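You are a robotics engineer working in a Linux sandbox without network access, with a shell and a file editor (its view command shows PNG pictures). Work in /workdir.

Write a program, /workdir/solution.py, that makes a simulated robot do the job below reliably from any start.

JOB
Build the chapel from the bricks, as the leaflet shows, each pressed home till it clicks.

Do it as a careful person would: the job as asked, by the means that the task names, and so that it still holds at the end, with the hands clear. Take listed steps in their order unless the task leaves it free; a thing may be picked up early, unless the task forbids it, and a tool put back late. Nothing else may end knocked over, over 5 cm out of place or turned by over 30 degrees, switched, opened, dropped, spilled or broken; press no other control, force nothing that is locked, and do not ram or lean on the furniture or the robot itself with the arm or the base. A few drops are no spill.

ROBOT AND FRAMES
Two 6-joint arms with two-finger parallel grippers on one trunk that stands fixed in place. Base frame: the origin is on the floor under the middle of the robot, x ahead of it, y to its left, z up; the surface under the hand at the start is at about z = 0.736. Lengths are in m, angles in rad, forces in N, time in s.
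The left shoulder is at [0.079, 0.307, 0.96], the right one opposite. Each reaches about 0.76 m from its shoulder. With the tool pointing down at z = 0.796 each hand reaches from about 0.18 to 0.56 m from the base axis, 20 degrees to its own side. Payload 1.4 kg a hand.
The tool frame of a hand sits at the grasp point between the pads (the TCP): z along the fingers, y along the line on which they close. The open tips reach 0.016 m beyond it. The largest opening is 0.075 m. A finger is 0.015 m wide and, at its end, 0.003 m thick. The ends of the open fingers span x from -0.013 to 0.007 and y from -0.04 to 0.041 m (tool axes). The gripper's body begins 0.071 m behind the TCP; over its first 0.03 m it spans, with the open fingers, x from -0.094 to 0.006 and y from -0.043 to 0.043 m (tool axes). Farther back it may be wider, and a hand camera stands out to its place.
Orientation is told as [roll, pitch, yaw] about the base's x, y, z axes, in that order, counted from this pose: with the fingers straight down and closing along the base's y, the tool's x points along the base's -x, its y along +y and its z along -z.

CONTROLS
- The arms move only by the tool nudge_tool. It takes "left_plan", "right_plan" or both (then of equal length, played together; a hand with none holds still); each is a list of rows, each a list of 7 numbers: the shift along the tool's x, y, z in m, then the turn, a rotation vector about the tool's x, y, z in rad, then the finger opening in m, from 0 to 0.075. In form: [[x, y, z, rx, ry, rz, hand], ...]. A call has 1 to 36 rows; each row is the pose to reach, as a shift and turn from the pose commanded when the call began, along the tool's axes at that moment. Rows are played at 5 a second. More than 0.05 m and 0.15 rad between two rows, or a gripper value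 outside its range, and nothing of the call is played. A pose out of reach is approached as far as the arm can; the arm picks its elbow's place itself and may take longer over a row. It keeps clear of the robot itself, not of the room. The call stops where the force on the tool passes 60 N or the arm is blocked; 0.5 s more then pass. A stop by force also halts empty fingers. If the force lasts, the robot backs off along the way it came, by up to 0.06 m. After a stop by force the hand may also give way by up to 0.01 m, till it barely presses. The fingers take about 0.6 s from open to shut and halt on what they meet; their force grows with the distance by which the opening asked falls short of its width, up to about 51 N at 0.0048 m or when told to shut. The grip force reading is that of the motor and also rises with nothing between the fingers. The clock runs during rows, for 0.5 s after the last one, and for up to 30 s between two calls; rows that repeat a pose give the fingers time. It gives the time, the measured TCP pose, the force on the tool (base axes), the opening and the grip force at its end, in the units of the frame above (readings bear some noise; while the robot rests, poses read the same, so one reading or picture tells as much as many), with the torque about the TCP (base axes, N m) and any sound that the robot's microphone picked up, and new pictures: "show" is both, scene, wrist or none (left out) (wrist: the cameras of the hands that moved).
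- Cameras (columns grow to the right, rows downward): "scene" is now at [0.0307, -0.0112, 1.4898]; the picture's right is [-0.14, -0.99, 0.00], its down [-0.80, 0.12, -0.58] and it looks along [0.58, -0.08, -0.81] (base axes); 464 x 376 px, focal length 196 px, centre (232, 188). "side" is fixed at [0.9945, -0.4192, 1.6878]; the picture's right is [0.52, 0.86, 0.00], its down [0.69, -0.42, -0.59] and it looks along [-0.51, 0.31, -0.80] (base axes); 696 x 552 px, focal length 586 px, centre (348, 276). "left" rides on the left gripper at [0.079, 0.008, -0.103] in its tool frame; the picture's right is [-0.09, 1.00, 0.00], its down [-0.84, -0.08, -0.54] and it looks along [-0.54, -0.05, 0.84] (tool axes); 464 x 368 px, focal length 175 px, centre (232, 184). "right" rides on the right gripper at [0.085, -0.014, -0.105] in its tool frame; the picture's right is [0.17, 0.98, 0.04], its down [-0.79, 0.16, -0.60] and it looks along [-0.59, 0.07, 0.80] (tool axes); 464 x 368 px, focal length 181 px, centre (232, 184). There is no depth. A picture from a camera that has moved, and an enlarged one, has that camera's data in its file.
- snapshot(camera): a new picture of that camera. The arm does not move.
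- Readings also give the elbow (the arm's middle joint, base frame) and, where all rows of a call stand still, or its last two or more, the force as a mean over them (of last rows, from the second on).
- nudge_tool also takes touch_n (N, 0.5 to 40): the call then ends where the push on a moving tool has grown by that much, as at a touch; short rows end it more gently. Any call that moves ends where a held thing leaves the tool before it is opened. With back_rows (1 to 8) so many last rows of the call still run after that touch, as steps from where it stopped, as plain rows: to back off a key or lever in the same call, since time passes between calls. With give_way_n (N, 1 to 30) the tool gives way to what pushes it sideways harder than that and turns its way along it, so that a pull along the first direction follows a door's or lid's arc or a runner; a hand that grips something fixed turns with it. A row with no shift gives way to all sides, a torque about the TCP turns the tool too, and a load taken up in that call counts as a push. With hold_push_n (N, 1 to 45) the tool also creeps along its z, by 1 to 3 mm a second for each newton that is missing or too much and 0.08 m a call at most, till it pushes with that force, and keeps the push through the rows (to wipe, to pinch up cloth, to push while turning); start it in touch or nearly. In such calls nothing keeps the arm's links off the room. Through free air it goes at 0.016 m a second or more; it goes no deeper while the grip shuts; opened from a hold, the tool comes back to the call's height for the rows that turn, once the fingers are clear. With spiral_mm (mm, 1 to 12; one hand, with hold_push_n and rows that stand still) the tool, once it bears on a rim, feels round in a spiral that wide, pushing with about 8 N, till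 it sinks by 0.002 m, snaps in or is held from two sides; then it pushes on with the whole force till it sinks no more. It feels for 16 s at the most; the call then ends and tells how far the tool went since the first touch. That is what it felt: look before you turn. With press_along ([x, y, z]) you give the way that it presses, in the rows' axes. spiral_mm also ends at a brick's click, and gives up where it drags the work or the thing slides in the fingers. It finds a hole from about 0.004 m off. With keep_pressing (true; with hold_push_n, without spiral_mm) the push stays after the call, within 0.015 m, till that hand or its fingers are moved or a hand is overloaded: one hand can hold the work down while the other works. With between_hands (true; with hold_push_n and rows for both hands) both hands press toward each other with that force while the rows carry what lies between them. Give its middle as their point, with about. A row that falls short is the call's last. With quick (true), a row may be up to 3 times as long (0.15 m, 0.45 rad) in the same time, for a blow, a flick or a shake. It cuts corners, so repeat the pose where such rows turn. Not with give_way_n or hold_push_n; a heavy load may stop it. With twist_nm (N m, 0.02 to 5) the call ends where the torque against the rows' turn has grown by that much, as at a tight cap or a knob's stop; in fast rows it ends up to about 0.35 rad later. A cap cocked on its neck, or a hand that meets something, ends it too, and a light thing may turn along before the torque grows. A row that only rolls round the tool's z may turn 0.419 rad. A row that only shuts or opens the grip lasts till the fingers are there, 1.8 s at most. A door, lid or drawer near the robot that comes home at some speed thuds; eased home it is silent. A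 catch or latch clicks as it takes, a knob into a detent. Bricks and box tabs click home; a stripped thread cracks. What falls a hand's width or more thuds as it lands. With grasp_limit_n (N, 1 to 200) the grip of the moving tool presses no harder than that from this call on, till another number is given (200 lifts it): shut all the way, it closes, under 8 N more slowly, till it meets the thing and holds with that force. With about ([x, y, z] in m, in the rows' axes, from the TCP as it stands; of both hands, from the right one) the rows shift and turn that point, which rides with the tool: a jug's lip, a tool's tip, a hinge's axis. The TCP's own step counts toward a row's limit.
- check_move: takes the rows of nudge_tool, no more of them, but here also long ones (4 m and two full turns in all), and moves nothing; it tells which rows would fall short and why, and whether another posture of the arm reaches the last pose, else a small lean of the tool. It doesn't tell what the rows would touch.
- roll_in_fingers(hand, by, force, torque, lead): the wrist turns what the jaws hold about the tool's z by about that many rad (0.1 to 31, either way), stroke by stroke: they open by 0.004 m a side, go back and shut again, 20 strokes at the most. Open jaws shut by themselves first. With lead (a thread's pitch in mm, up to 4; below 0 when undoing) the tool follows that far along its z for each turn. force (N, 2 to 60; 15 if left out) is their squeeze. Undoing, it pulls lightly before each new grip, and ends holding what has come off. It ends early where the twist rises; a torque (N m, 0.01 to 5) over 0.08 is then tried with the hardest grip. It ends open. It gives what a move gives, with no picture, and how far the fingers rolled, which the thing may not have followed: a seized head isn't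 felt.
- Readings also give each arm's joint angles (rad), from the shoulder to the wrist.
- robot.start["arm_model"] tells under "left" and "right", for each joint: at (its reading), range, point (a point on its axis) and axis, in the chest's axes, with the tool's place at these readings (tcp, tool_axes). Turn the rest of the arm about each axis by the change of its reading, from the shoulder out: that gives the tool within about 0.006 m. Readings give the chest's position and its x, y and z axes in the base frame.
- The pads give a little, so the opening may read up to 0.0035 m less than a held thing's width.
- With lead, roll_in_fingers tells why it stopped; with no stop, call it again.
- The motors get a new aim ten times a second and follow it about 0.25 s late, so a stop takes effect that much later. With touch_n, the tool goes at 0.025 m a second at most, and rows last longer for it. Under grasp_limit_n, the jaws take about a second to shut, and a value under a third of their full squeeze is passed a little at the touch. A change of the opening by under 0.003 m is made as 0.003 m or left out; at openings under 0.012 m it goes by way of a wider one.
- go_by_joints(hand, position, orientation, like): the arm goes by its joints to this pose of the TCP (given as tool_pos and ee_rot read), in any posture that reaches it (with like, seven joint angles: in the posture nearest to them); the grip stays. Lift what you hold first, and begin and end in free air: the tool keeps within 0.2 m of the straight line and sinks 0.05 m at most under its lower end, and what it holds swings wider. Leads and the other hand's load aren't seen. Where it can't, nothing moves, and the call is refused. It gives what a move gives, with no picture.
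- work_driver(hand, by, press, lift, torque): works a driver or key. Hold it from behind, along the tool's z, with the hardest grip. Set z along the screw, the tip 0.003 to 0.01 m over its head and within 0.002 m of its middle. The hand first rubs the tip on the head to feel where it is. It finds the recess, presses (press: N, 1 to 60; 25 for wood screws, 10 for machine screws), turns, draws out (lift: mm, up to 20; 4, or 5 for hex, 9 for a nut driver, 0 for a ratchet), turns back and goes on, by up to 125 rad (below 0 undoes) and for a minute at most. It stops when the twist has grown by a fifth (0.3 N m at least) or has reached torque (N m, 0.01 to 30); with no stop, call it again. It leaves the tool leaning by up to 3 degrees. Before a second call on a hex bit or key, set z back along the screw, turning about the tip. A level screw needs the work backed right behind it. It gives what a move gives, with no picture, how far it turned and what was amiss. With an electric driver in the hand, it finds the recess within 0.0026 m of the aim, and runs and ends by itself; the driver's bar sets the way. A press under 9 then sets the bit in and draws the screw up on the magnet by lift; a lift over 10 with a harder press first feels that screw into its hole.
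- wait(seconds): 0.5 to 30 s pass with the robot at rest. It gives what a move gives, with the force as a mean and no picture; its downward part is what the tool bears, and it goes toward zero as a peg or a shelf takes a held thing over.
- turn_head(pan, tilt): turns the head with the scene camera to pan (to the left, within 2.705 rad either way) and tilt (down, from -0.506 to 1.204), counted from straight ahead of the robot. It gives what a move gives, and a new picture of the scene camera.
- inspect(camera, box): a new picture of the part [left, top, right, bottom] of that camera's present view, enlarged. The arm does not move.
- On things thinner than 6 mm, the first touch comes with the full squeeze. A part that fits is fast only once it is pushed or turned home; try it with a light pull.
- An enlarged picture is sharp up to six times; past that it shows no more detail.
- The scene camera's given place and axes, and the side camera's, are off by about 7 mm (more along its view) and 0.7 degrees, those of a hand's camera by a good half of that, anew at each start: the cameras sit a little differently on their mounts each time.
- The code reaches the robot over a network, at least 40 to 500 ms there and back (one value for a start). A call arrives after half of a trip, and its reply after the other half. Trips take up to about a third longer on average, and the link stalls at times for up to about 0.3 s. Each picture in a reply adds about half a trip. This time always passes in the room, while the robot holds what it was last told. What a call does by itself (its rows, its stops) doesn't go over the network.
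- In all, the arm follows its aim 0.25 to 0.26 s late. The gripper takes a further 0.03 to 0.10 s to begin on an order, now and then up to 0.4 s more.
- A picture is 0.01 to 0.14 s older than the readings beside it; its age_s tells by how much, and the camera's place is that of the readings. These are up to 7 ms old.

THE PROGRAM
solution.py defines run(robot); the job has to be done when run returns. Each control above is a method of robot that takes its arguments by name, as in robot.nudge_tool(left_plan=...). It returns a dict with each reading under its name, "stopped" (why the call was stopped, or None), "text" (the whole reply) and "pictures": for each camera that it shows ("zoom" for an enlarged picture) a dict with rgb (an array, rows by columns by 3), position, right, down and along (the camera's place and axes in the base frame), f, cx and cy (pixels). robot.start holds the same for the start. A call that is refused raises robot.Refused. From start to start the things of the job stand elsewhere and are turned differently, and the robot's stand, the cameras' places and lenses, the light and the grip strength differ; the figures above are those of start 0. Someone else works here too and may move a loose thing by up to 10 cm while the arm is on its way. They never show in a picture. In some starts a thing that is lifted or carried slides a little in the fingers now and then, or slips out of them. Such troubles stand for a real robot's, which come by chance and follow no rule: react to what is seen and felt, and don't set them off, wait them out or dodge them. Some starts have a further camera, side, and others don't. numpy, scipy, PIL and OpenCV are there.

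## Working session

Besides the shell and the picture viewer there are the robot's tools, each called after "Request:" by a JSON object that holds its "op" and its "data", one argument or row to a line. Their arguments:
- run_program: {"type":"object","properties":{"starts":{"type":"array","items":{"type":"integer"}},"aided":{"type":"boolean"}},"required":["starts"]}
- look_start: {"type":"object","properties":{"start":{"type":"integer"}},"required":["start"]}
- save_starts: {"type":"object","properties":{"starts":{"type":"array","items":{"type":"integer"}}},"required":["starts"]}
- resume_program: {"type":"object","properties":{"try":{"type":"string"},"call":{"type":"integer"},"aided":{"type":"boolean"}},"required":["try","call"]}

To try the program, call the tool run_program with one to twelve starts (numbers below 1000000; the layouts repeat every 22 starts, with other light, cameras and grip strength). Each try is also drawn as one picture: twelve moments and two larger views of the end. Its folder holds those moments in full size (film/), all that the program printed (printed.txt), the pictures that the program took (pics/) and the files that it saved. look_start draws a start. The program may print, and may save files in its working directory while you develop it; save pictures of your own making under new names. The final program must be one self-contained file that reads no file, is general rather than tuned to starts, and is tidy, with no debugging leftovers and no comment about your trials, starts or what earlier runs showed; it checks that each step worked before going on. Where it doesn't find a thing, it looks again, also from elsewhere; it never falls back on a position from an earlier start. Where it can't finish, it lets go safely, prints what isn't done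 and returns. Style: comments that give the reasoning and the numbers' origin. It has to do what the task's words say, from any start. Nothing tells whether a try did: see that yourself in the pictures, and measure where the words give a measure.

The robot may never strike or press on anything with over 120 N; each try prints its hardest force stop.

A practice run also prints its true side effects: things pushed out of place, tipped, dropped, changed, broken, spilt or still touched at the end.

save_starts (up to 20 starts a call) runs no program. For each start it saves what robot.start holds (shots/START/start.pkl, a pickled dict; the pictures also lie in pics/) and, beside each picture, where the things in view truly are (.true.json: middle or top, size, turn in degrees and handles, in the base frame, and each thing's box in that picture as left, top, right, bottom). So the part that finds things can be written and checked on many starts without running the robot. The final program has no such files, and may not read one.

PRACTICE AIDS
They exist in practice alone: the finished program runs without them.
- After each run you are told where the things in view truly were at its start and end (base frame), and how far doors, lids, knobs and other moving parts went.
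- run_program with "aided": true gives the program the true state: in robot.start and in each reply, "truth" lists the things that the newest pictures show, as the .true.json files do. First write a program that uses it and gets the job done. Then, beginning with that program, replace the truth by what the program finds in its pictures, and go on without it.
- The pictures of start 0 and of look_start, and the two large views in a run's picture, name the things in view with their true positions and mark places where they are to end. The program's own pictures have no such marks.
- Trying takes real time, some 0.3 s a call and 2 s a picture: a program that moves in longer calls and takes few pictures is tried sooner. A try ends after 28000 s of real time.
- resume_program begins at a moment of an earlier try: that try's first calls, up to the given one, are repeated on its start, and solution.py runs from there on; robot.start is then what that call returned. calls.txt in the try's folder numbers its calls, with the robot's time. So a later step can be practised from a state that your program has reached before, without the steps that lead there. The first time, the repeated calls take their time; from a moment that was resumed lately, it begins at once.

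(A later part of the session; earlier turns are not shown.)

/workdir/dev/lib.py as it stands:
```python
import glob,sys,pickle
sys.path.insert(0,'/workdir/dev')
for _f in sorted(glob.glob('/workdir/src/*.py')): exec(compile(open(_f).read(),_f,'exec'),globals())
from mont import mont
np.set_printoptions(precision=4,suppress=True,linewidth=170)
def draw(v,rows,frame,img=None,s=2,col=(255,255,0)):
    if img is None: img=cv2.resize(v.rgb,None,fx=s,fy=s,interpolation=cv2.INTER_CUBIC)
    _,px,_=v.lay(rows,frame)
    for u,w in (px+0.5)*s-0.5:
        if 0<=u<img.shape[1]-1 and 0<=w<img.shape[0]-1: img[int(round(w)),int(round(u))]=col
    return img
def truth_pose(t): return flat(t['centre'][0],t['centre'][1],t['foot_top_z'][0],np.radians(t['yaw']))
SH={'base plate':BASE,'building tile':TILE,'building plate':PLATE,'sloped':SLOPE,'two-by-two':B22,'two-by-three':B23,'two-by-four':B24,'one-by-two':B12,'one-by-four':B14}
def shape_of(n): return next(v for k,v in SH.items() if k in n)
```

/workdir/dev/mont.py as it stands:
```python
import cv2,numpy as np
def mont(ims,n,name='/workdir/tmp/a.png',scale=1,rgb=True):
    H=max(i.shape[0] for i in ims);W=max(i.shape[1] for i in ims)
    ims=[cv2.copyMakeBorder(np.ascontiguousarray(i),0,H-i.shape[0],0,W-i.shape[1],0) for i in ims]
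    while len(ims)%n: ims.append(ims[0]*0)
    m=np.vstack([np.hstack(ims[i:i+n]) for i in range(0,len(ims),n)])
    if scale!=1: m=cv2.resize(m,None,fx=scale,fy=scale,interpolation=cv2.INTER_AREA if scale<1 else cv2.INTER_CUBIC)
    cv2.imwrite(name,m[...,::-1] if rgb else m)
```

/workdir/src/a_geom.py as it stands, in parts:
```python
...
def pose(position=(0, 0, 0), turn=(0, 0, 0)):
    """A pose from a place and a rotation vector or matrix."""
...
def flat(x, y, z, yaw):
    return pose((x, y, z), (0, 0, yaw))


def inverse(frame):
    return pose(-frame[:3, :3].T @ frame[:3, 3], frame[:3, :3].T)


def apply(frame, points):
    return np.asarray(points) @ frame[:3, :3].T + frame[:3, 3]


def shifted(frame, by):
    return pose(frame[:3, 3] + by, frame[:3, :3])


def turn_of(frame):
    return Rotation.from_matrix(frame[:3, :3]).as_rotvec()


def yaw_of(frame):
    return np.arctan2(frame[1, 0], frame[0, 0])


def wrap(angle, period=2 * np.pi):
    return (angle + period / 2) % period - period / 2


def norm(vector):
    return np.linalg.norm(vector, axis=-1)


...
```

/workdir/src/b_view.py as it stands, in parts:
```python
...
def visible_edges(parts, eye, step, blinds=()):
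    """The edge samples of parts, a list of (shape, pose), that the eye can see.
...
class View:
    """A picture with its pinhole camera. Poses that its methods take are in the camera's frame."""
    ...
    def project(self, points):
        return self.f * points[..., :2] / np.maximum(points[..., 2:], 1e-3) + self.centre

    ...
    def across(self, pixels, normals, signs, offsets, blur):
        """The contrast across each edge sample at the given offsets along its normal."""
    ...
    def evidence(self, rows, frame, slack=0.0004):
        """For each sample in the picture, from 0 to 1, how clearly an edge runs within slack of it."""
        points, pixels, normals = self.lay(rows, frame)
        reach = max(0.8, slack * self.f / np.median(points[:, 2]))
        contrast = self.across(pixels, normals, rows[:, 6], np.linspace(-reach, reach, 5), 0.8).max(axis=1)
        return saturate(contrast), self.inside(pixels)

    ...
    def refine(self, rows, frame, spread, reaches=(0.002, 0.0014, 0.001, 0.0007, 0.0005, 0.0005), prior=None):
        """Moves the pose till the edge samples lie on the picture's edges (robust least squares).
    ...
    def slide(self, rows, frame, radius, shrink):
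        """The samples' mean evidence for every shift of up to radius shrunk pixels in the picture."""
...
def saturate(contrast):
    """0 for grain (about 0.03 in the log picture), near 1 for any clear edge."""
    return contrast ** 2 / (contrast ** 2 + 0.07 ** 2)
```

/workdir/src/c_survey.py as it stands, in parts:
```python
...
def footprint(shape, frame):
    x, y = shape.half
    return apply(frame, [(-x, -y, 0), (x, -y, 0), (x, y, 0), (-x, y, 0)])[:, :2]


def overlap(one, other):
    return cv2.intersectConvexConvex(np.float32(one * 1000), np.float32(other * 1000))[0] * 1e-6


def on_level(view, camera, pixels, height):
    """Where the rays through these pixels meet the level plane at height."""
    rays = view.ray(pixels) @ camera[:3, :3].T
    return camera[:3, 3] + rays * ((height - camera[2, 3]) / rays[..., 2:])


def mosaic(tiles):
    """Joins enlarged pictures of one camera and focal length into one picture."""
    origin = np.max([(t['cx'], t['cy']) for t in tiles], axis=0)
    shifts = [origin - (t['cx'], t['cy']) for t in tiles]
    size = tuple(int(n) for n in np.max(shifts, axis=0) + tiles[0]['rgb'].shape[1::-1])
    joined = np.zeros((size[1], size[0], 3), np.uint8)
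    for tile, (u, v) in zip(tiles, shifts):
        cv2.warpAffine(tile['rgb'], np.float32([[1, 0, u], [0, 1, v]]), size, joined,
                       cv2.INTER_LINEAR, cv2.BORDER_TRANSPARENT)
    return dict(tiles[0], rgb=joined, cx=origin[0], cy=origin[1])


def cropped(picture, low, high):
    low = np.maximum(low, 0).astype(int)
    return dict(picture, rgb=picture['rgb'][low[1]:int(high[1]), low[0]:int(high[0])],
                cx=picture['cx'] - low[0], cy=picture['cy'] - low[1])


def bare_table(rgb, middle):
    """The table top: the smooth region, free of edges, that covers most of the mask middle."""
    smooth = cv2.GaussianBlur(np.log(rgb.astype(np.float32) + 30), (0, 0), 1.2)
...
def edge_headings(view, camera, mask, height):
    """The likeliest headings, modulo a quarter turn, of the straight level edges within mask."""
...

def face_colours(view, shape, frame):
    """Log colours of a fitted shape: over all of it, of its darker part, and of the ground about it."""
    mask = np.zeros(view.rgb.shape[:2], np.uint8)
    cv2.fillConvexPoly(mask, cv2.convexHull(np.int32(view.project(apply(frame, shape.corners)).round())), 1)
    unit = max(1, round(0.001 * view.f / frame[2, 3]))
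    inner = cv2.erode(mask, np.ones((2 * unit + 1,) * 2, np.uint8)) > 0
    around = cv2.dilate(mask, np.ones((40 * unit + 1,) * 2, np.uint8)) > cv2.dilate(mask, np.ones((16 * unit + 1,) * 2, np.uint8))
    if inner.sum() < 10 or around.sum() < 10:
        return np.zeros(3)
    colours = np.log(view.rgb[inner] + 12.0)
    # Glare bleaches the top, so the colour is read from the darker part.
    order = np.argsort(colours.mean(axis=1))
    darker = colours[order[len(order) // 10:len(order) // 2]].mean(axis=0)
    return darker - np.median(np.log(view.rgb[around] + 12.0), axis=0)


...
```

```bash
cd /workdir; python3 - <<'E'
s=open('src/c_survey.py').read()
a=s.index('def mosaic'); b=s.index('def cropped')
s=s[:a]+'''def mosaic(tiles):
    """Joins overlapping enlarged pictures of one camera and focal length into one picture."""
    origin = np.max([(t['cx'], t['cy']) for t in tiles], axis=0)
    shifts = [origin - (t['cx'], t['cy']) for t in tiles]
    size = tuple(int(n) for n in np.max(shifts, axis=0) + tiles[0]['rgb'].shape[1::-1] - 1)
    joined = np.zeros((size[1], size[0], 3), np.uint8)
    filled = np.zeros((size[1], size[0]), bool)
    for tile, (u, v) in zip(tiles, shifts):
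        move = np.float32([[1, 0, u], [0, 1, v]])
        laid = cv2.warpAffine(tile['rgb'], move, size, borderMode=cv2.BORDER_REPLICATE)
        covered = cv2.warpAffine(np.ones(tile['rgb'].shape[:2], np.uint8), move, size, flags=cv2.INTER_NEAREST) > 0
        shared = covered & filled
        # Each picture has its own exposure; a step at a seam would read as an edge.
        gain = np.median((joined[shared] + 1.0) / (laid[shared] + 1.0), axis=0) if shared.any() else 1
        joined[covered & ~filled] = np.clip(laid[covered & ~filled] * gain, 0, 255)
        filled |= covered
    return dict(tiles[0], rgb=joined, cx=origin[0], cy=origin[1])


'''+s[b:]
a=s.index('def face_colours')
s=s[:a]+'''def silhouette(view, shape, frame, mask=None, value=1):
    mask = np.zeros(view.rgb.shape[:2], np.uint8) if mask is None else mask
    outline = view.project(apply(frame, np.vstack([shape.corners, shape.studs])))
    return cv2.fillConvexPoly(mask, cv2.convexHull(np.int32(outline.round())), value)


def grown(mask, by):
    return (cv2.dilate if by > 0 else cv2.erode)(np.uint8(mask), np.ones((2 * abs(by) + 1,) * 2, np.uint8)) > 0


def colour_of(view, shape, frame):
    """Brightness, red over green and blue over green of a fitted shape, as logs against the table's."""
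    mask = silhouette(view, shape, frame)
    millimetre = max(1, round(0.001 * view.f / frame[2, 3]))
    inner, around = grown(mask, -millimetre), grown(mask, 20 * millimetre) & ~grown(mask, 8 * millimetre)
    if inner.sum() < 10 or around.sum() < 10:
        return np.zeros(3)
    colours, ground = np.log(view.rgb[inner] + 12.0), np.log(view.rgb[around] + 12.0)
    grey = np.ptp(ground, axis=1) < 0.3
    ground = ground[grey] if grey.sum() > 10 else ground
    # Glare bleaches a brick's top, so its colour is read from its darker part.
    order = np.argsort(colours.mean(axis=1))
    red, green, blue = colours[order[len(order) // 10:len(order) // 2]].mean(axis=0) - np.median(ground, axis=0)
    return np.array([(red + green + blue) / 3, red - green, blue - green])


# What colour_of gives for each plastic, and how much that varies with light and camera.
COLOURS = {
    'green': ((-0.95, -1.1, -0.85), (0.3, 0.25, 0.25)),
    'red': ((-1.2, 1.65, 0.1), (0.3, 0.3, 0.45)),
    'purple': ((-1.25, 0.52, 0.98), (0.3, 0.15, 0.18)),
    'blue': ((-1.35, -0.55, 0.98), (0.3, 0.2, 0.18)),
    'light blue': ((-0.4, -0.4, 0.22), (0.3, 0.1, 0.1)),
    'yellow': ((-0.9, 0.5, -1.12), (0.3, 0.13, 0.25)),
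    'brown': ((-1.6, 0.48, -0.21), (0.3, 0.15, 0.15)),
    'grey': ((-0.75, 0.01, 0.01), (0.25, 0.06, 0.06)),
    'white': ((0.1, 0.04, -0.05), (0.25, 0.06, 0.06)),
    'beige': ((0.3, 0.07, -0.25), (0.3, 0.08, 0.13)),
}


def colour_miss(colour, name):
    """By how many spreads a colour misses a plastic's; glare may add white light, at a price."""
    (level, red, blue), spread = COLOURS[name]
    glare = np.array([0, 0.02, 0.05, 0.1, 0.2, 0.4, 0.8, 1.4])
    plain = np.array([red, 0, blue]) + level - (red + blue) / 3
    seen = np.log(np.exp(2.2 * plain) + glare[:, None]) / 2.2   # light adds up before the camera's gamma
    seen = np.column_stack([seen.mean(axis=1), seen[:, 0] - seen[:, 1], seen[:, 2] - seen[:, 1]])
    return float(np.sqrt((((seen - colour) / spread) ** 2).sum(axis=1) + 9 * np.sqrt(glare)).min())


# The colours in which each shape lies on the table, spare bricks included.
STOCK = {BASE: ('green',), TILE: ('beige',), PLATE: ('red',), SLOPE: ('red',), B12: ('yellow',), B14: ('yellow',),
         B22: ('brown', 'white', 'light blue', 'grey'), B23: ('grey', 'blue', 'purple'), B24: ('white', 'red')}


class Sighting:
    """A shape found in a picture: its pose in the room, how well it fits and its colour."""

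    def __init__(self, view, camera, shape, frame, rows):
        self.shape, self.frame = shape, camera @ frame
        evidence, inside = view.evidence(rows, frame)
        self.quality = np.average(evidence * inside, weights=rows[:, 7])
        self.colour = colour_of(view, shape, frame)
        oddness = min(colour_miss(self.colour, name) for name in STOCK[shape])
        # Part of a brick fits a smaller shape as well as the whole fits its own, but is worth less.
        self.worth = (self.quality - 0.42) * rows[:, 7].sum() / (1 + min(oddness / 6, 1) ** 2)


def search_patch(view, camera, mask, table):
    """Tries each small shape near the middle of mask, along the headings of the edges there."""
    to_camera, radius = inverse(camera), 26
    middle = on_level(view, camera, np.argwhere(mask).mean(axis=0)[::-1], table + 0.012)
    headings = edge_headings(view, camera, mask, table + 0.012)
    trials = []
    for shape in SMALL_SHAPES:
        own = []
        for yaw in np.add.outer(headings, np.arange(0, shape.period - 0.1, np.pi / 2)).ravel():
            frame = flat(middle[0], middle[1], table, yaw)
            rows = visible_edges([(shape, np.eye(4))], apply(inverse(frame), camera[:3, 3]), 0.003)
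            scores = view.slide(rows, to_camera @ frame, radius, 1)
            shift = np.array(np.unravel_index(scores.argmax(), scores.shape))[::-1] - radius
            frame[:3, 3] = on_level(view, camera, view.project(apply(to_camera, frame[:3, 3])) + shift, table)
            own.append(((scores.max() - 0.22) * len(rows), shape, frame))
        trials += sorted(own, key=lambda trial: -trial[0])[:2 if shape.sloped else 1]
    best = max(trial[0] for trial in trials)
    sightings = []
    for worth, shape, frame in trials:
        if worth > 0.4 * best:
            rows = visible_edges([(shape, np.eye(4))], apply(inverse(frame), camera[:3, 3]), 0.0015)
            seen = view.refine(rows, to_camera @ frame, (0.003, 0.003, 0.004, 0.005, 0.005, 0.1),
                               reaches=(0.0025, 0.0018, 0.0014, 0.0012))
            sightings.append(Sighting(view, camera, shape, seen, rows))
    return [sighting for sighting in sightings if sighting.quality > 0.62]


def locate(view, parts, frame, radius, spread, turns=(0,), lifts=(0,), blinds=(), keep=3):
    """Finds parts near frame: slides their edges over the picture, then refines the best matches.

    turns and lifts are tried about and along the frame's z. Returns the pose and its quality.
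    """
    def edges(at, step):
        back = inverse(at)
        return visible_edges(parts, back[:3, 3], step, [(solid, back @ own, margin) for solid, own, margin in blinds])

    rows = edges(frame, 0.003)
    rows = rows[view.inside(view.lay(rows, frame)[1])]
    if len(rows) < 10:
        return frame, 0.0
    rows = rows[np.random.default_rng(0).permutation(len(rows))[:400]]
    anchor = rows[:, :3].mean(axis=0)
    scale = view.f / apply(frame, anchor)[2]
    shrink = max(1, round(scale * 0.0008))
    reach = max(1, round(radius * scale / shrink))
    peaks = []
    for turn in turns:
        for lift in lifts:
            trial = frame @ pose(anchor + lift * UP, turn * UP) @ pose(-anchor)
            scores = view.slide(rows, trial, reach, shrink)
            start, normal = apply(trial, anchor), trial[:3, 2]
            for _ in range(keep):
                v, u = np.unravel_index(scores.argmax(), scores.shape)
                ray = view.ray(view.project(start) + shrink * (np.array([u, v]) - reach))
                peaks.append((scores[v, u], shifted(trial, ray * (start @ normal) / (ray @ normal) - start)))
                scores[max(v - 5, 0):v + 6, max(u - 5, 0):u + 6] = 0
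    results, tried = [], []
    for _, trial in sorted(peaks, key=lambda peak: -peak[0]):
        place = apply(trial, anchor)
        if len(tried) < keep and all(norm(view.project(place) - view.project(other)) > 0.005 * scale for other in tried):
            tried.append(place)
            rows = edges(trial, 0.002)
            trial = view.refine(rows, trial, spread, reaches=(0.003, 0.0025, 0.002, 0.0015, 0.001))
            results.append((view.quality(rows, trial), trial))
    frame = max(results, key=lambda result: result[0])[1]
    rows = edges(frame, 0.0012)
    frame = view.refine(rows, frame, spread, reaches=(0.0012, 0.0008, 0.0006, 0.0005))
    return frame, view.quality(rows, frame)


class Overview:
    """What a picture from well above shows of the table, at about a pixel to the millimetre."""

    def __init__(self, picture, camera, table):
        self.picture, self.camera, self.table = picture, camera, table
        self.view = View(picture)
        middle = np.zeros(self.view.rgb.shape[:2], np.uint8)
        corners = [(x, y, table) for x, y in ((0.3, -0.3), (0.6, -0.3), (0.6, 0.3), (0.3, 0.3))]
        cv2.fillConvexPoly(middle, np.int32(self.view.project(apply(inverse(camera), corners))), 1)
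        self.bare = bare_table(self.view.rgb, middle > 0)
        top = cv2.fillConvexPoly(np.zeros_like(middle), cv2.convexHull(cv2.findNonZero(np.uint8(self.bare))), 1)
        self.things = top * ~self.bare

    def base_plate(self, parts):
        """The pose of the base plate with what is built on it, or None."""
        red, green, blue = np.moveaxis(self.view.rgb.astype(np.int16), 2, 0)
        greens = grown(grown(self.things * (green > 1.2 * red + 8) * (green > 1.15 * blue + 8), 7), -7)
        count, labels, stats, _ = cv2.connectedComponentsWithStats(np.uint8(greens))
        best = (0.5, None)
        for label in np.argsort(-stats[1:, 4])[:2] + 1:
            mask = labels == label
            if stats[label, 4] < 1500 or self.bare[grown(mask, 25) & ~mask].mean() < 0.15:
                continue
            ground = on_level(self.view, self.camera, np.argwhere(mask)[:, ::-1], self.table + THIN)
            (x, y), _, angle = cv2.minAreaRect(np.float32(ground[:, :2]))
            view = View(cropped(self.picture, stats[label, :2] - 120, stats[label, :2] + stats[label, 2:4] + 80))
            for yaw in np.radians(angle) + np.arange(2 if len(parts) == 1 else 4) * np.pi / 2:
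                seen, quality = locate(view, parts, inverse(self.camera) @ flat(x, y, self.table, yaw), 0.025,
                                       (0.01, 0.01, 0.01, 0.02, 0.02, 0.1), turns=np.radians([-2, 0, 2]), keep=4)
                if quality > best[0]:
                    best = (quality, self.camera @ seen)
        return best[1]

    def loose_pieces(self, known):
        """Sightings of all small shapes but those in known, a list of (shape, pose)."""
        mask = self.things.copy()
        for shape, frame in known:
            silhouette(self.view, shape, inverse(self.camera) @ frame, mask, 0)
        # Bricks have bare table about them; the pictures on the leaflet do not.
        mask = grown(grown(mask, -4), 4) & (cv2.blur(np.float32(self.bare), (81, 81)) > 0.15)
        count, labels, stats, _ = cv2.connectedComponentsWithStats(np.uint8(mask))
        trials = []
        for label in range(1, count):
            if stats[label, 4] < 200:
                continue
            pixels = np.argwhere(labels == label)[:, ::-1]
            # A blob too big for one brick may be several that touch: search it cell by cell.
            cell = 110 if stats[label, 4] < 4500 and stats[label, 2:4].max() < 110 else 45
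            cells = (pixels - pixels.min(axis=0)) // cell @ (1, 1000)
            for key in np.unique(cells):
                part = pixels[cells == key]
                if len(part) >= 200:
                    low = np.maximum(part.min(axis=0) - 70, 0)
                    view = View(cropped(self.picture, low, part.max(axis=0) + 70))
                    patch = np.zeros(view.rgb.shape[:2], np.uint8)
                    patch[part[:, 1] - low[1], part[:, 0] - low[0]] = 1
                    trials += search_patch(view, self.camera, grown(patch, 2), self.table)
        found, taken = [], [footprint(*part) for part in known]
        for sighting in sorted(trials, key=lambda s: -s.worth):
            ground = footprint(sighting.shape, sighting.frame)
            if all(overlap(ground, other) < 1e-4 for other in taken):
                own = silhouette(self.view, sighting.shape, inverse(self.camera) @ sighting.frame)
                if self.bare[grown(own, 16) & ~grown(own, 6)].mean() > 0.3 and self.bare[own > 0].mean() < 0.5:
                    found.append(sighting)
                    taken.append(ground)
        return found
'''
open('src/c_survey.py','w').write(s)
E
cat > tmp/t2.py <<'E'
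import sys; sys.path.insert(0,'dev')
from lib import *
import time
ims=[]; out={}
for d in sorted(glob.glob(sys.argv[1] if len(sys.argv)>1 else 'runs/00[67]*')):
    log=pickle.load(open(d+'/log.pkl','rb')); TR=log[0][2]['truth']
    z=[r['pictures']['zoom'] for n,k,r in log if n=='inspect'][:8]
    t0=time.time(); pic=mosaic(z); v=View(pic)
    ov=Overview(pic,v.frame,0.741); B=ov.base_plate([(BASE,np.eye(4))]); ov.table=B[2,3]
    found=ov.loose_pieces([(BASE,B)])
    print(d,len(found),'%.1f'%(time.time()-t0),'minq',np.sort([s.quality for s in found])[:3].round(2), 'dz %.4f'%(B[2,3]-TR[0]['foot_top_z'][0]),B[:2,3]-TR[0]['centre'][:2],'maxmiss %.1f'%max(min(colour_miss(s.colour,n) for n in STOCK[s.shape]) for s in found))
    for s in found: s.name=None; s.cn=min(STOCK[s.shape],key=lambda n:colour_miss(s.colour,n))
    for t in TR[1:]:
        s=min(found,key=lambda s:norm(s.frame[:2,3]-t['centre'][:2]))
        e=s.frame[:2,3]-t['centre'][:2]; s.name=t['name']
        dy=np.degrees(wrap(yaw_of(s.frame)-np.radians(t['yaw']),min(np.pi,s.shape.period)))
        if norm(e)>0.035 or s.shape is not shape_of(t['name']) or abs(dy)>4 or not t['name'].startswith(s.cn): print('   BAD',t['name'],s.shape.name,s.cn,e,dy,s.quality)
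    rest=sorted(s.cn+' '+s.shape.name for s in found if s.name is None)
    if rest!=['grey 2x2 brick','red 2x4 brick','yellow 1x2 brick','yellow 1x2 brick','yellow 1x4 brick']: print('   rest',rest)
    img=v.rgb.copy(); img[~ov.bare]=img[~ov.bare]//2+np.uint8([60,0,60])
    for sh,F in [(s.shape,s.frame) for s in found]+[(BASE,B)]: draw(v,visible_edges([(sh,F)],v.frame[:3,3],0.001),inverse(v.frame),img,1)
    ims.append(img); out[d]=[('green base plate',BASE.name,B,None)]+[(s.name,s.shape.name,s.frame,s.colour) for s in found]
pickle.dump(out,open('tmp/found.pkl','wb'))
mont(ims[:6],2,scale=0.5)
E
python3 tmp/t2.py
```

```text
runs/006_start1 20 5.8 minq [0.73 0.76 0.77] dz -0.0011 [ 0.0047 -0.007 ] maxmiss 1.7
runs/006_start11 20 6.1 minq [0.72 0.75 0.77] dz 0.0042 [-0.0031 -0.0031] maxmiss 1.9
runs/006_start13 20 6.0 minq [0.74 0.77 0.78] dz -0.0119 [-0.0039  0.0071] maxmiss 2.6
   BAD red two-by-two building plate 2x2 tile beige [-0.0046  0.0052] -0.1849818792402355 0.9755165214387952
runs/006_start16 20 5.7 minq [0.75 0.8  0.8 ] dz -0.0041 [0.0059 0.0035] maxmiss 1.7
runs/006_start3 20 5.8 minq [0.71 0.75 0.77] dz 0.0052 [ 0.0131 -0.0081] maxmiss 2.5
runs/006_start4 21 5.1 minq [0.66 0.75 0.76] dz -0.0025 [-0.001  -0.0072] maxmiss 3.4
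   rest ['beige 2x2 tile', 'grey 2x2 brick', 'red 2x4 brick', 'yellow 1x2 brick', 'yellow 1x2 brick', 'yellow 1x4 brick']
runs/006_start6 21 7.4 minq [0.63 0.79 0.8 ] dz -0.0037 [-0.0049 -0.0052] maxmiss 2.1
   rest ['beige 2x2 tile', 'grey 2x2 brick', 'red 2x4 brick', 'yellow 1x2 brick', 'yellow 1x2 brick', 'yellow 1x4 brick']
runs/006_start8 21 5.3 minq [0.63 0.73 0.74] dz 0.0041 [0.0046 0.0151] maxmiss 8.6
   rest ['beige 2x2 tile', 'grey 2x2 brick', 'red 2x4 brick', 'yellow 1x2 brick', 'yellow 1x2 brick', 'yellow 1x4 brick']
runs/007_start10 20 6.9 minq [0.78 0.79 0.83] dz -0.0135 [-0.0092 -0.0022] maxmiss 2.4
runs/007_start15 20 7.5 minq [0.79 0.8  0.81] dz -0.0084 [ 0.0008 -0.0082] maxmiss 1.9
runs/007_start9 20 6.4 minq [0.75 0.77 0.79] dz -0.0049 [-0.0031 -0.0055] maxmiss 2.4
```

```bash
cd /workdir; cat > tmp/t4.py <<'E'
import sys; sys.path.insert(0,'dev')
from lib import *
out=pickle.load(open('tmp/found.pkl','rb'))
ims=[]
for d,f in out.items():
    log=pickle.load(open(d+'/log.pkl','rb'))
    z=[r['pictures']['zoom'] for n,k,r in log if n=='inspect'][:8]
    v=View(mosaic(z))
    for n,s,F,c in f:
        if s=='2x2 tile' and (n is None or 'red' in n):
            u,w=v.project(apply(inverse(v.frame),F[:3,3])).astype(int); print(d,c,F[:3,3])
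            ims.append(cv2.resize(v.rgb[max(0,w-40):w+40,u-40:u+40],None,fx=4,fy=4,interpolation=cv2.INTER_CUBIC))
mont(ims,4)
E
python3 tmp/t4.py
```

```text
runs/006_start13 [ 0.1348  0.2197 -0.0262] [ 0.2304 -0.2128  0.728 ]
runs/006_start4 [-0.0828 -0.0031 -0.0993] [ 0.717  -0.0783  0.7329]
runs/006_start6 [ 0.2035  0.055  -0.0956] [0.6967 0.1029 0.7398]
runs/006_start8 [-1.0462 -0.5004 -0.4507] [ 0.7603 -0.1781  0.7452]
```

View /workdir/tmp/a.png

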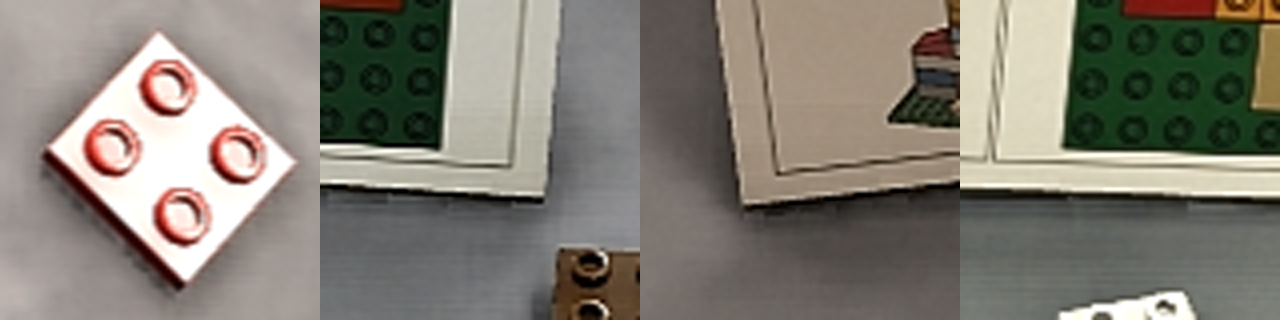

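```bash
cd /workdir; python3 - <<'E'
s=open('src/b_view.py').read()
s=s.replace('''        contrast = self.across(pixels, normals, rows[:, 6], np.linspace(-reach, reach, 5), 0.8).max(axis=1)
        return saturate(contrast), self.inside(pixels)''','''        signed, either = (saturate(self.across(pixels, normals, signs, np.linspace(-reach, reach, 5), 0.8).max(axis=1))
                          for signs in (rows[:, 6], 0 * rows[:, 6]))
        # In glare a brick's top outshines its studs, so the wrong sign counts too, for less.
        return np.maximum(signed, 0.7 * either), self.inside(pixels)''')
open('src/b_view.py','w').write(s)
s=open('src/c_survey.py').read()
s=s.replace('''        self.colour = colour_of(view, shape, frame)
''','''        if shape is TILE:   # its few edges are easily matched, so its top has to be blank as well
            ghosts = PLATE.outline(inverse(frame)[:3, 3], 0.0015)
            self.quality -= 0.1 + view.evidence(ghosts[ghosts[:, 6] != 0], frame)[0].mean()
        self.colour = colour_of(view, shape, frame)
''')
open('src/c_survey.py','w').write(s)
E
python3 tmp/t2.py
cat > tmp/cal.py <<'E'
import sys; sys.path.insert(0,'dev')
from lib import *
from scipy.optimize import least_squares
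out=pickle.load(open('tmp/found.pkl','rb'))
SN={s.name:s for s in SMALL_SHAPES+(BASE,)}
res={}
for d in sorted(glob.glob('runs/007*')):
    log=pickle.load(open(d+'/log.pkl','rb')); TR=log[0][2]['truth']
    z=[r['pictures']['zoom'] for n,k,r in log if n=='inspect'][:8]
    pic=mosaic(z); v=View(pic); f=out[d]
    Z=np.mean([t['foot_top_z'][0] for t in TR])
    px=np.array([v.project(apply(inverse(v.frame),apply(F,SN[s].middle*2))) for n,s,F,c in f])
    idx=[min(range(len(f)),key=lambda i:norm(f[i][2][:2,3]-t['centre'][:2])) for t in TR]
    def place(x): 
        C=v.frame@pose(x[:3],x[3:]); return np.array([on_level(v,C,px[i],Z+SN[f[i][1]].height) for i in range(len(f))])
    sol=least_squares(lambda x:np.r_[(place(x)[idx,:2]-[t['centre'][:2] for t in TR]).ravel()/0.0003,x[:3]/0.007,x[3:]/0.012],np.zeros(6))
    P=place(sol.x); print(d,'scene cam',sol.x,'rms',np.std(sol.fun[:-6])*0.3)
    dyaw=turn_of(v.frame@pose(sol.x[:3],sol.x[3:])@inverse(v.frame))[2]
    parts=[(SN[s],flat(P[i,0],P[i,1],Z,yaw_of(F)+dyaw)) for i,(n,s,F,c) in enumerate(f)]
    for i,(n,k,r) in enumerate(log):
        if n=='inspect' and k['camera']!='scene':
            w=View(r['pictures']['zoom']); rd=log[i-1][2]; h=k['camera']
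            vis=[p for p in parts if w.inside(w.project(apply(inverse(w.frame),p[1][:3,3])),25) and norm(p[1][:3,3]-w.frame[:3,3])<0.42]
            if not vis: continue
            c=min(vis,key=lambda p:norm(w.project(apply(inverse(w.frame),p[1][:3,3]))-w.size/2))[1]
            rel=[(s,inverse(c)@F) for s,F in vis]
            best=(0,None)
            for ax in ([0,0],[.05,0],[-.05,0],[0,.05],[0,-.05]):
                F,q=locate(w,rel,inverse(w.frame)@pose(c[:3,3],[ax[0],ax[1],0])@pose(turn=c[:3,:3]),0.045,(.02,.02,.02,.1,.1,.1),turns=np.radians([-6,-3,0,3,6]),lifts=(-.01,0,.01))
                if q>best[0]: best=(q,F)
                if q>0.8: break
            q,F=best
            C=c@inverse(F)
            res.setdefault((d,h),[]).append(dict(q=q,C=C,read=w.frame,j=np.array(rd[h+'_joint angles']),tool=(rd[h+'_tool_pos'],rd[h+'_ee_rot']),cmd=log[i-2][1],obj=c[:3,3],n=len(vis)))
    for h in ('left','right'): print(h,np.round([o['q'] for o in res[d,h]],2))
pickle.dump(res,open('tmp/cal.pkl','wb'))
E
python3 tmp/cal.py
```

```text
runs/006_start1 20 5.7 minq [0.75 0.83 0.84] dz -0.0011 [ 0.0047 -0.007 ] maxmiss 1.7
runs/006_start11 20 6.2 minq [0.76 0.82 0.83] dz 0.0042 [-0.0031 -0.0031] maxmiss 1.9
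runs/006_start13 20 6.0 minq [0.79 0.83 0.86] dz -0.0119 [-0.0039  0.0071] maxmiss 2.8
runs/006_start16 20 5.7 minq [0.69 0.86 0.87] dz -0.0041 [0.0059 0.0035] maxmiss 1.7
runs/006_start3 20 6.0 minq [0.79 0.8  0.81] dz 0.0052 [ 0.0131 -0.0081] maxmiss 2.5
runs/006_start4 20 5.3 minq [0.68 0.85 0.85] dz -0.0025 [-0.001  -0.0072] maxmiss 3.4
runs/006_start6 20 7.4 minq [0.68 0.87 0.87] dz -0.0037 [-0.0049 -0.0052] maxmiss 2.1
runs/006_start8 20 5.4 minq [0.73 0.8  0.83] dz 0.0041 [0.0046 0.0151] maxmiss 2.2
runs/007_start10 20 6.8 minq [0.71 0.86 0.87] dz -0.0135 [-0.0092 -0.0022] maxmiss 2.4
runs/007_start15 20 7.5 minq [0.72 0.85 0.85] dz -0.0084 [ 0.0008 -0.0082] maxmiss 1.9
runs/007_start9 20 6.2 minq [0.71 0.83 0.83] dz -0.0049 [-0.0031 -0.0055] maxmiss 2.4
runs/007_start10 scene cam [ 0.0025 -0.0077 -0.0063  0.0089 -0.0056  0.0009] rms 0.26181938702282553
left [0.83 0.67 0.79 0.75 0.66 0.82 0.68 0.57 0.75 0.6  0.83 0.57 0.61 0.74 0.9  0.62 0.78 0.7  0.89 0.79 0.58 0.71 0.66 0.67 0.67 0.69 0.77 0.65 0.63 0.61 0.83 0.69 0.82
 0.83 0.62 0.66 0.89 0.64 0.87 0.53]
right [0.86 0.87 0.88 0.88 0.92 0.76 0.92 0.83 0.9  0.72 0.95 0.79 0.85 0.92 0.91 0.83 0.7  0.8  0.95 0.88 0.65 0.93 0.91 0.7  0.74 0.86 0.92 0.91 0.92 0.92 0.9  0.94 0.94
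 0.9  0.85 0.93 0.69 0.81 0.88 0.91]
runs/007_start15 scene cam [-0.0053  0.0019 -0.0075  0.006  -0.0035 -0.0056] rms 0.27335246169281213
left [0.63 0.7  0.61 0.89 0.8  0.76 0.91 0.83 0.9  0.73 0.9  0.87 0.69 0.86 0.74 0.89 0.64 0.89 0.69 0.89 0.92 0.91 0.92 0.73 0.91 0.71 0.89 0.75 0.66 0.83 0.92 0.91 0.57
 0.72 0.91 0.89 0.89 0.69 0.92 0.63]
right [0.84 0.74 0.83 0.9  0.9  0.87 0.89 0.67 0.9  0.88 0.88 0.91 0.86 0.82 0.92 0.84 0.88 0.83 0.91 0.92 0.88 0.89 0.86 0.77 0.74 0.76 0.92 0.79 0.8  0.81 0.91 0.8  0.91
 0.9  0.9  0.91 0.87 0.9  0.85 0.84]
runs/007_start9 scene cam [-0.0026 -0.002  -0.0055  0.0039 -0.0045 -0.005 ] rms 0.3647765260415589
left [0.89 0.68 0.9  0.87 0.86 0.88 0.86 0.84 0.9  0.92 0.88 0.9  0.86 0.86 0.83 0.89 0.86 0.69 0.92 0.72 0.87 0.88 0.85 0.9  0.84 0.88 0.8  0.86 0.91 0.87 0.89 0.86 0.86
 0.67 0.84 0.86 0.88 0.85 0.91 0.87]
right [0.92 0.85 0.91 0.9  0.91 0.62 0.8  0.87 0.92 0.78 0.9  0.81 0.91 0.88 0.89 0.9  0.9  0.77 0.9  0.88 0.88 0.68 0.86 0.88 0.91 0.89 0.9  0.9  0.91 0.86 0.91 0.96 0.9
 0.81 0.87 0.93 0.91 0.88 0.9  0.8 ]
```

```bash
cd /workdir; ls -la . dev src tmp runs | head -120; wc -l src/*.py dev/*.py
```

```text
.:
total 40
drwxr-xr-x  9 agent agent 4096 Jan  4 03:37 .
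drwxr-xr-x 22 root  root  4096 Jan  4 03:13 ..
drwxr-xr-x  3 agent agent 4096 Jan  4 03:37 dev
drwxr-xr-x  2 agent agent 4096 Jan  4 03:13 pics
drwxr-xr-x 16 agent agent 4096 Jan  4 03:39 runs
drwxr-xr-x 30 agent agent 4096 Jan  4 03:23 shots
-rw-r--r--  1 agent agent 2364 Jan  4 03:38 solution.py
drwxr-xr-x  2 agent agent 4096 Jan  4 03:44 src
drwxr-xr-x  3 agent agent 4096 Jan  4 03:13 start0
drwxr-xr-x  2 agent agent 4096 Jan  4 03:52 tmp

dev:
total 28
drwxr-xr-x 3 agent agent 4096 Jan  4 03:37 .
drwxr-xr-x 9 agent agent 4096 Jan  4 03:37 ..
drwxr-xr-x 2 agent agent 4096 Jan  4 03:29 __pycache__
-rw-r--r-- 1 agent agent 1395 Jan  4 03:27 kin.py
-rw-r--r-- 1 agent agent  886 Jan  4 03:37 lib.py
-rw-r--r-- 1 agent agent  526 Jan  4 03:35 mont.py
-rw-r--r-- 1 agent agent  573 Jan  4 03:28 rec.py

runs:
total 64
drwxr-xr-x 16 agent agent 4096 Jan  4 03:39 .
drwxr-xr-x  9 agent agent 4096 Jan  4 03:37 ..
drwxr-xr-x  4 agent agent 4096 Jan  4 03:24 003_start0
drwxr-xr-x  4 agent agent 4096 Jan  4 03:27 004_start11
drwxr-xr-x  4 agent agent 4096 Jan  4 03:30 005_start2
drwxr-xr-x  4 agent agent 4096 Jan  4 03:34 006_start1
drwxr-xr-x  4 agent agent 4096 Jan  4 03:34 006_start11
drwxr-xr-x  4 agent agent 4096 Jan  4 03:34 006_start13
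drwxr-xr-x  4 agent agent 4096 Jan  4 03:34 006_start16
drwxr-xr-x  4 agent agent 4096 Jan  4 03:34 006_start3
drwxr-xr-x  4 agent agent 4096 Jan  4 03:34 006_start4
drwxr-xr-x  4 agent agent 4096 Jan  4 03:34 006_start6
drwxr-xr-x  4 agent agent 4096 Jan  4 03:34 006_start8
drwxr-xr-x  4 agent agent 4096 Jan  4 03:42 007_start10
drwxr-xr-x  4 agent agent 4096 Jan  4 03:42 007_start15
drwxr-xr-x  4 agent agent 4096 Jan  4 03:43 007_start9

src:
total 44
drwxr-xr-x 2 agent agent  4096 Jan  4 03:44 .
drwxr-xr-x 9 agent agent  4096 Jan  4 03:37 ..
-rw-r--r-- 1 agent agent  6532 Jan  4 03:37 a_geom.py
-rw-r--r-- 1 agent agent  9934 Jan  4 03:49 b_view.py
-rw-r--r-- 1 agent agent 15474 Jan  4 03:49 c_survey.py

tmp:
total 13260
drwxr-xr-x 2 agent agent    4096 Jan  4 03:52 .
drwxr-xr-x 9 agent agent    4096 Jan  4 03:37 ..
-rw-r--r-- 1 agent agent 2655535 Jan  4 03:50 a.png
-rw-r--r-- 1 agent agent 2511993 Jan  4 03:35 b.png
-rw-r--r-- 1 agent agent  167786 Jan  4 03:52 cal.pkl
-rw-r--r-- 1 agent agent    2338 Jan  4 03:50 cal.py
-rw-r--r-- 1 agent agent   55194 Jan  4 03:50 found.pkl
-rw-r--r-- 1 agent agent     983 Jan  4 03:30 j.py
-rw-r--r-- 1 agent agent    1398 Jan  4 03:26 k.py
-rw-r--r-- 1 agent agent     378 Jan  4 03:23 m.py
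-rw-r--r-- 1 agent agent 2737582 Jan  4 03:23 m0.png
-rw-r--r-- 1 agent agent 2677491 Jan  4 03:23 m1.png
-rw-r--r-- 1 agent agent 2707476 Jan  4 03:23 m2.png
-rw-r--r-- 1 agent agent     866 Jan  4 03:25 stat.py
-rw-r--r-- 1 agent agent    1874 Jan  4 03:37 t.py
-rw-r--r-- 1 agent agent    1845 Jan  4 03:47 t2.py
-rw-r--r-- 1 agent agent     540 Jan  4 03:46 t3.py
-rw-r--r-- 1 agent agent     560 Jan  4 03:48 t4.py
-rw-r--r-- 1 agent agent     392 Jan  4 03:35 v.py
  156 src/a_geom.py
  175 src/b_view.py
  285 src/c_survey.py
   31 dev/kin.py
   14 dev/lib.py
    8 dev/mont.py
   14 dev/rec.py
  683 total
```

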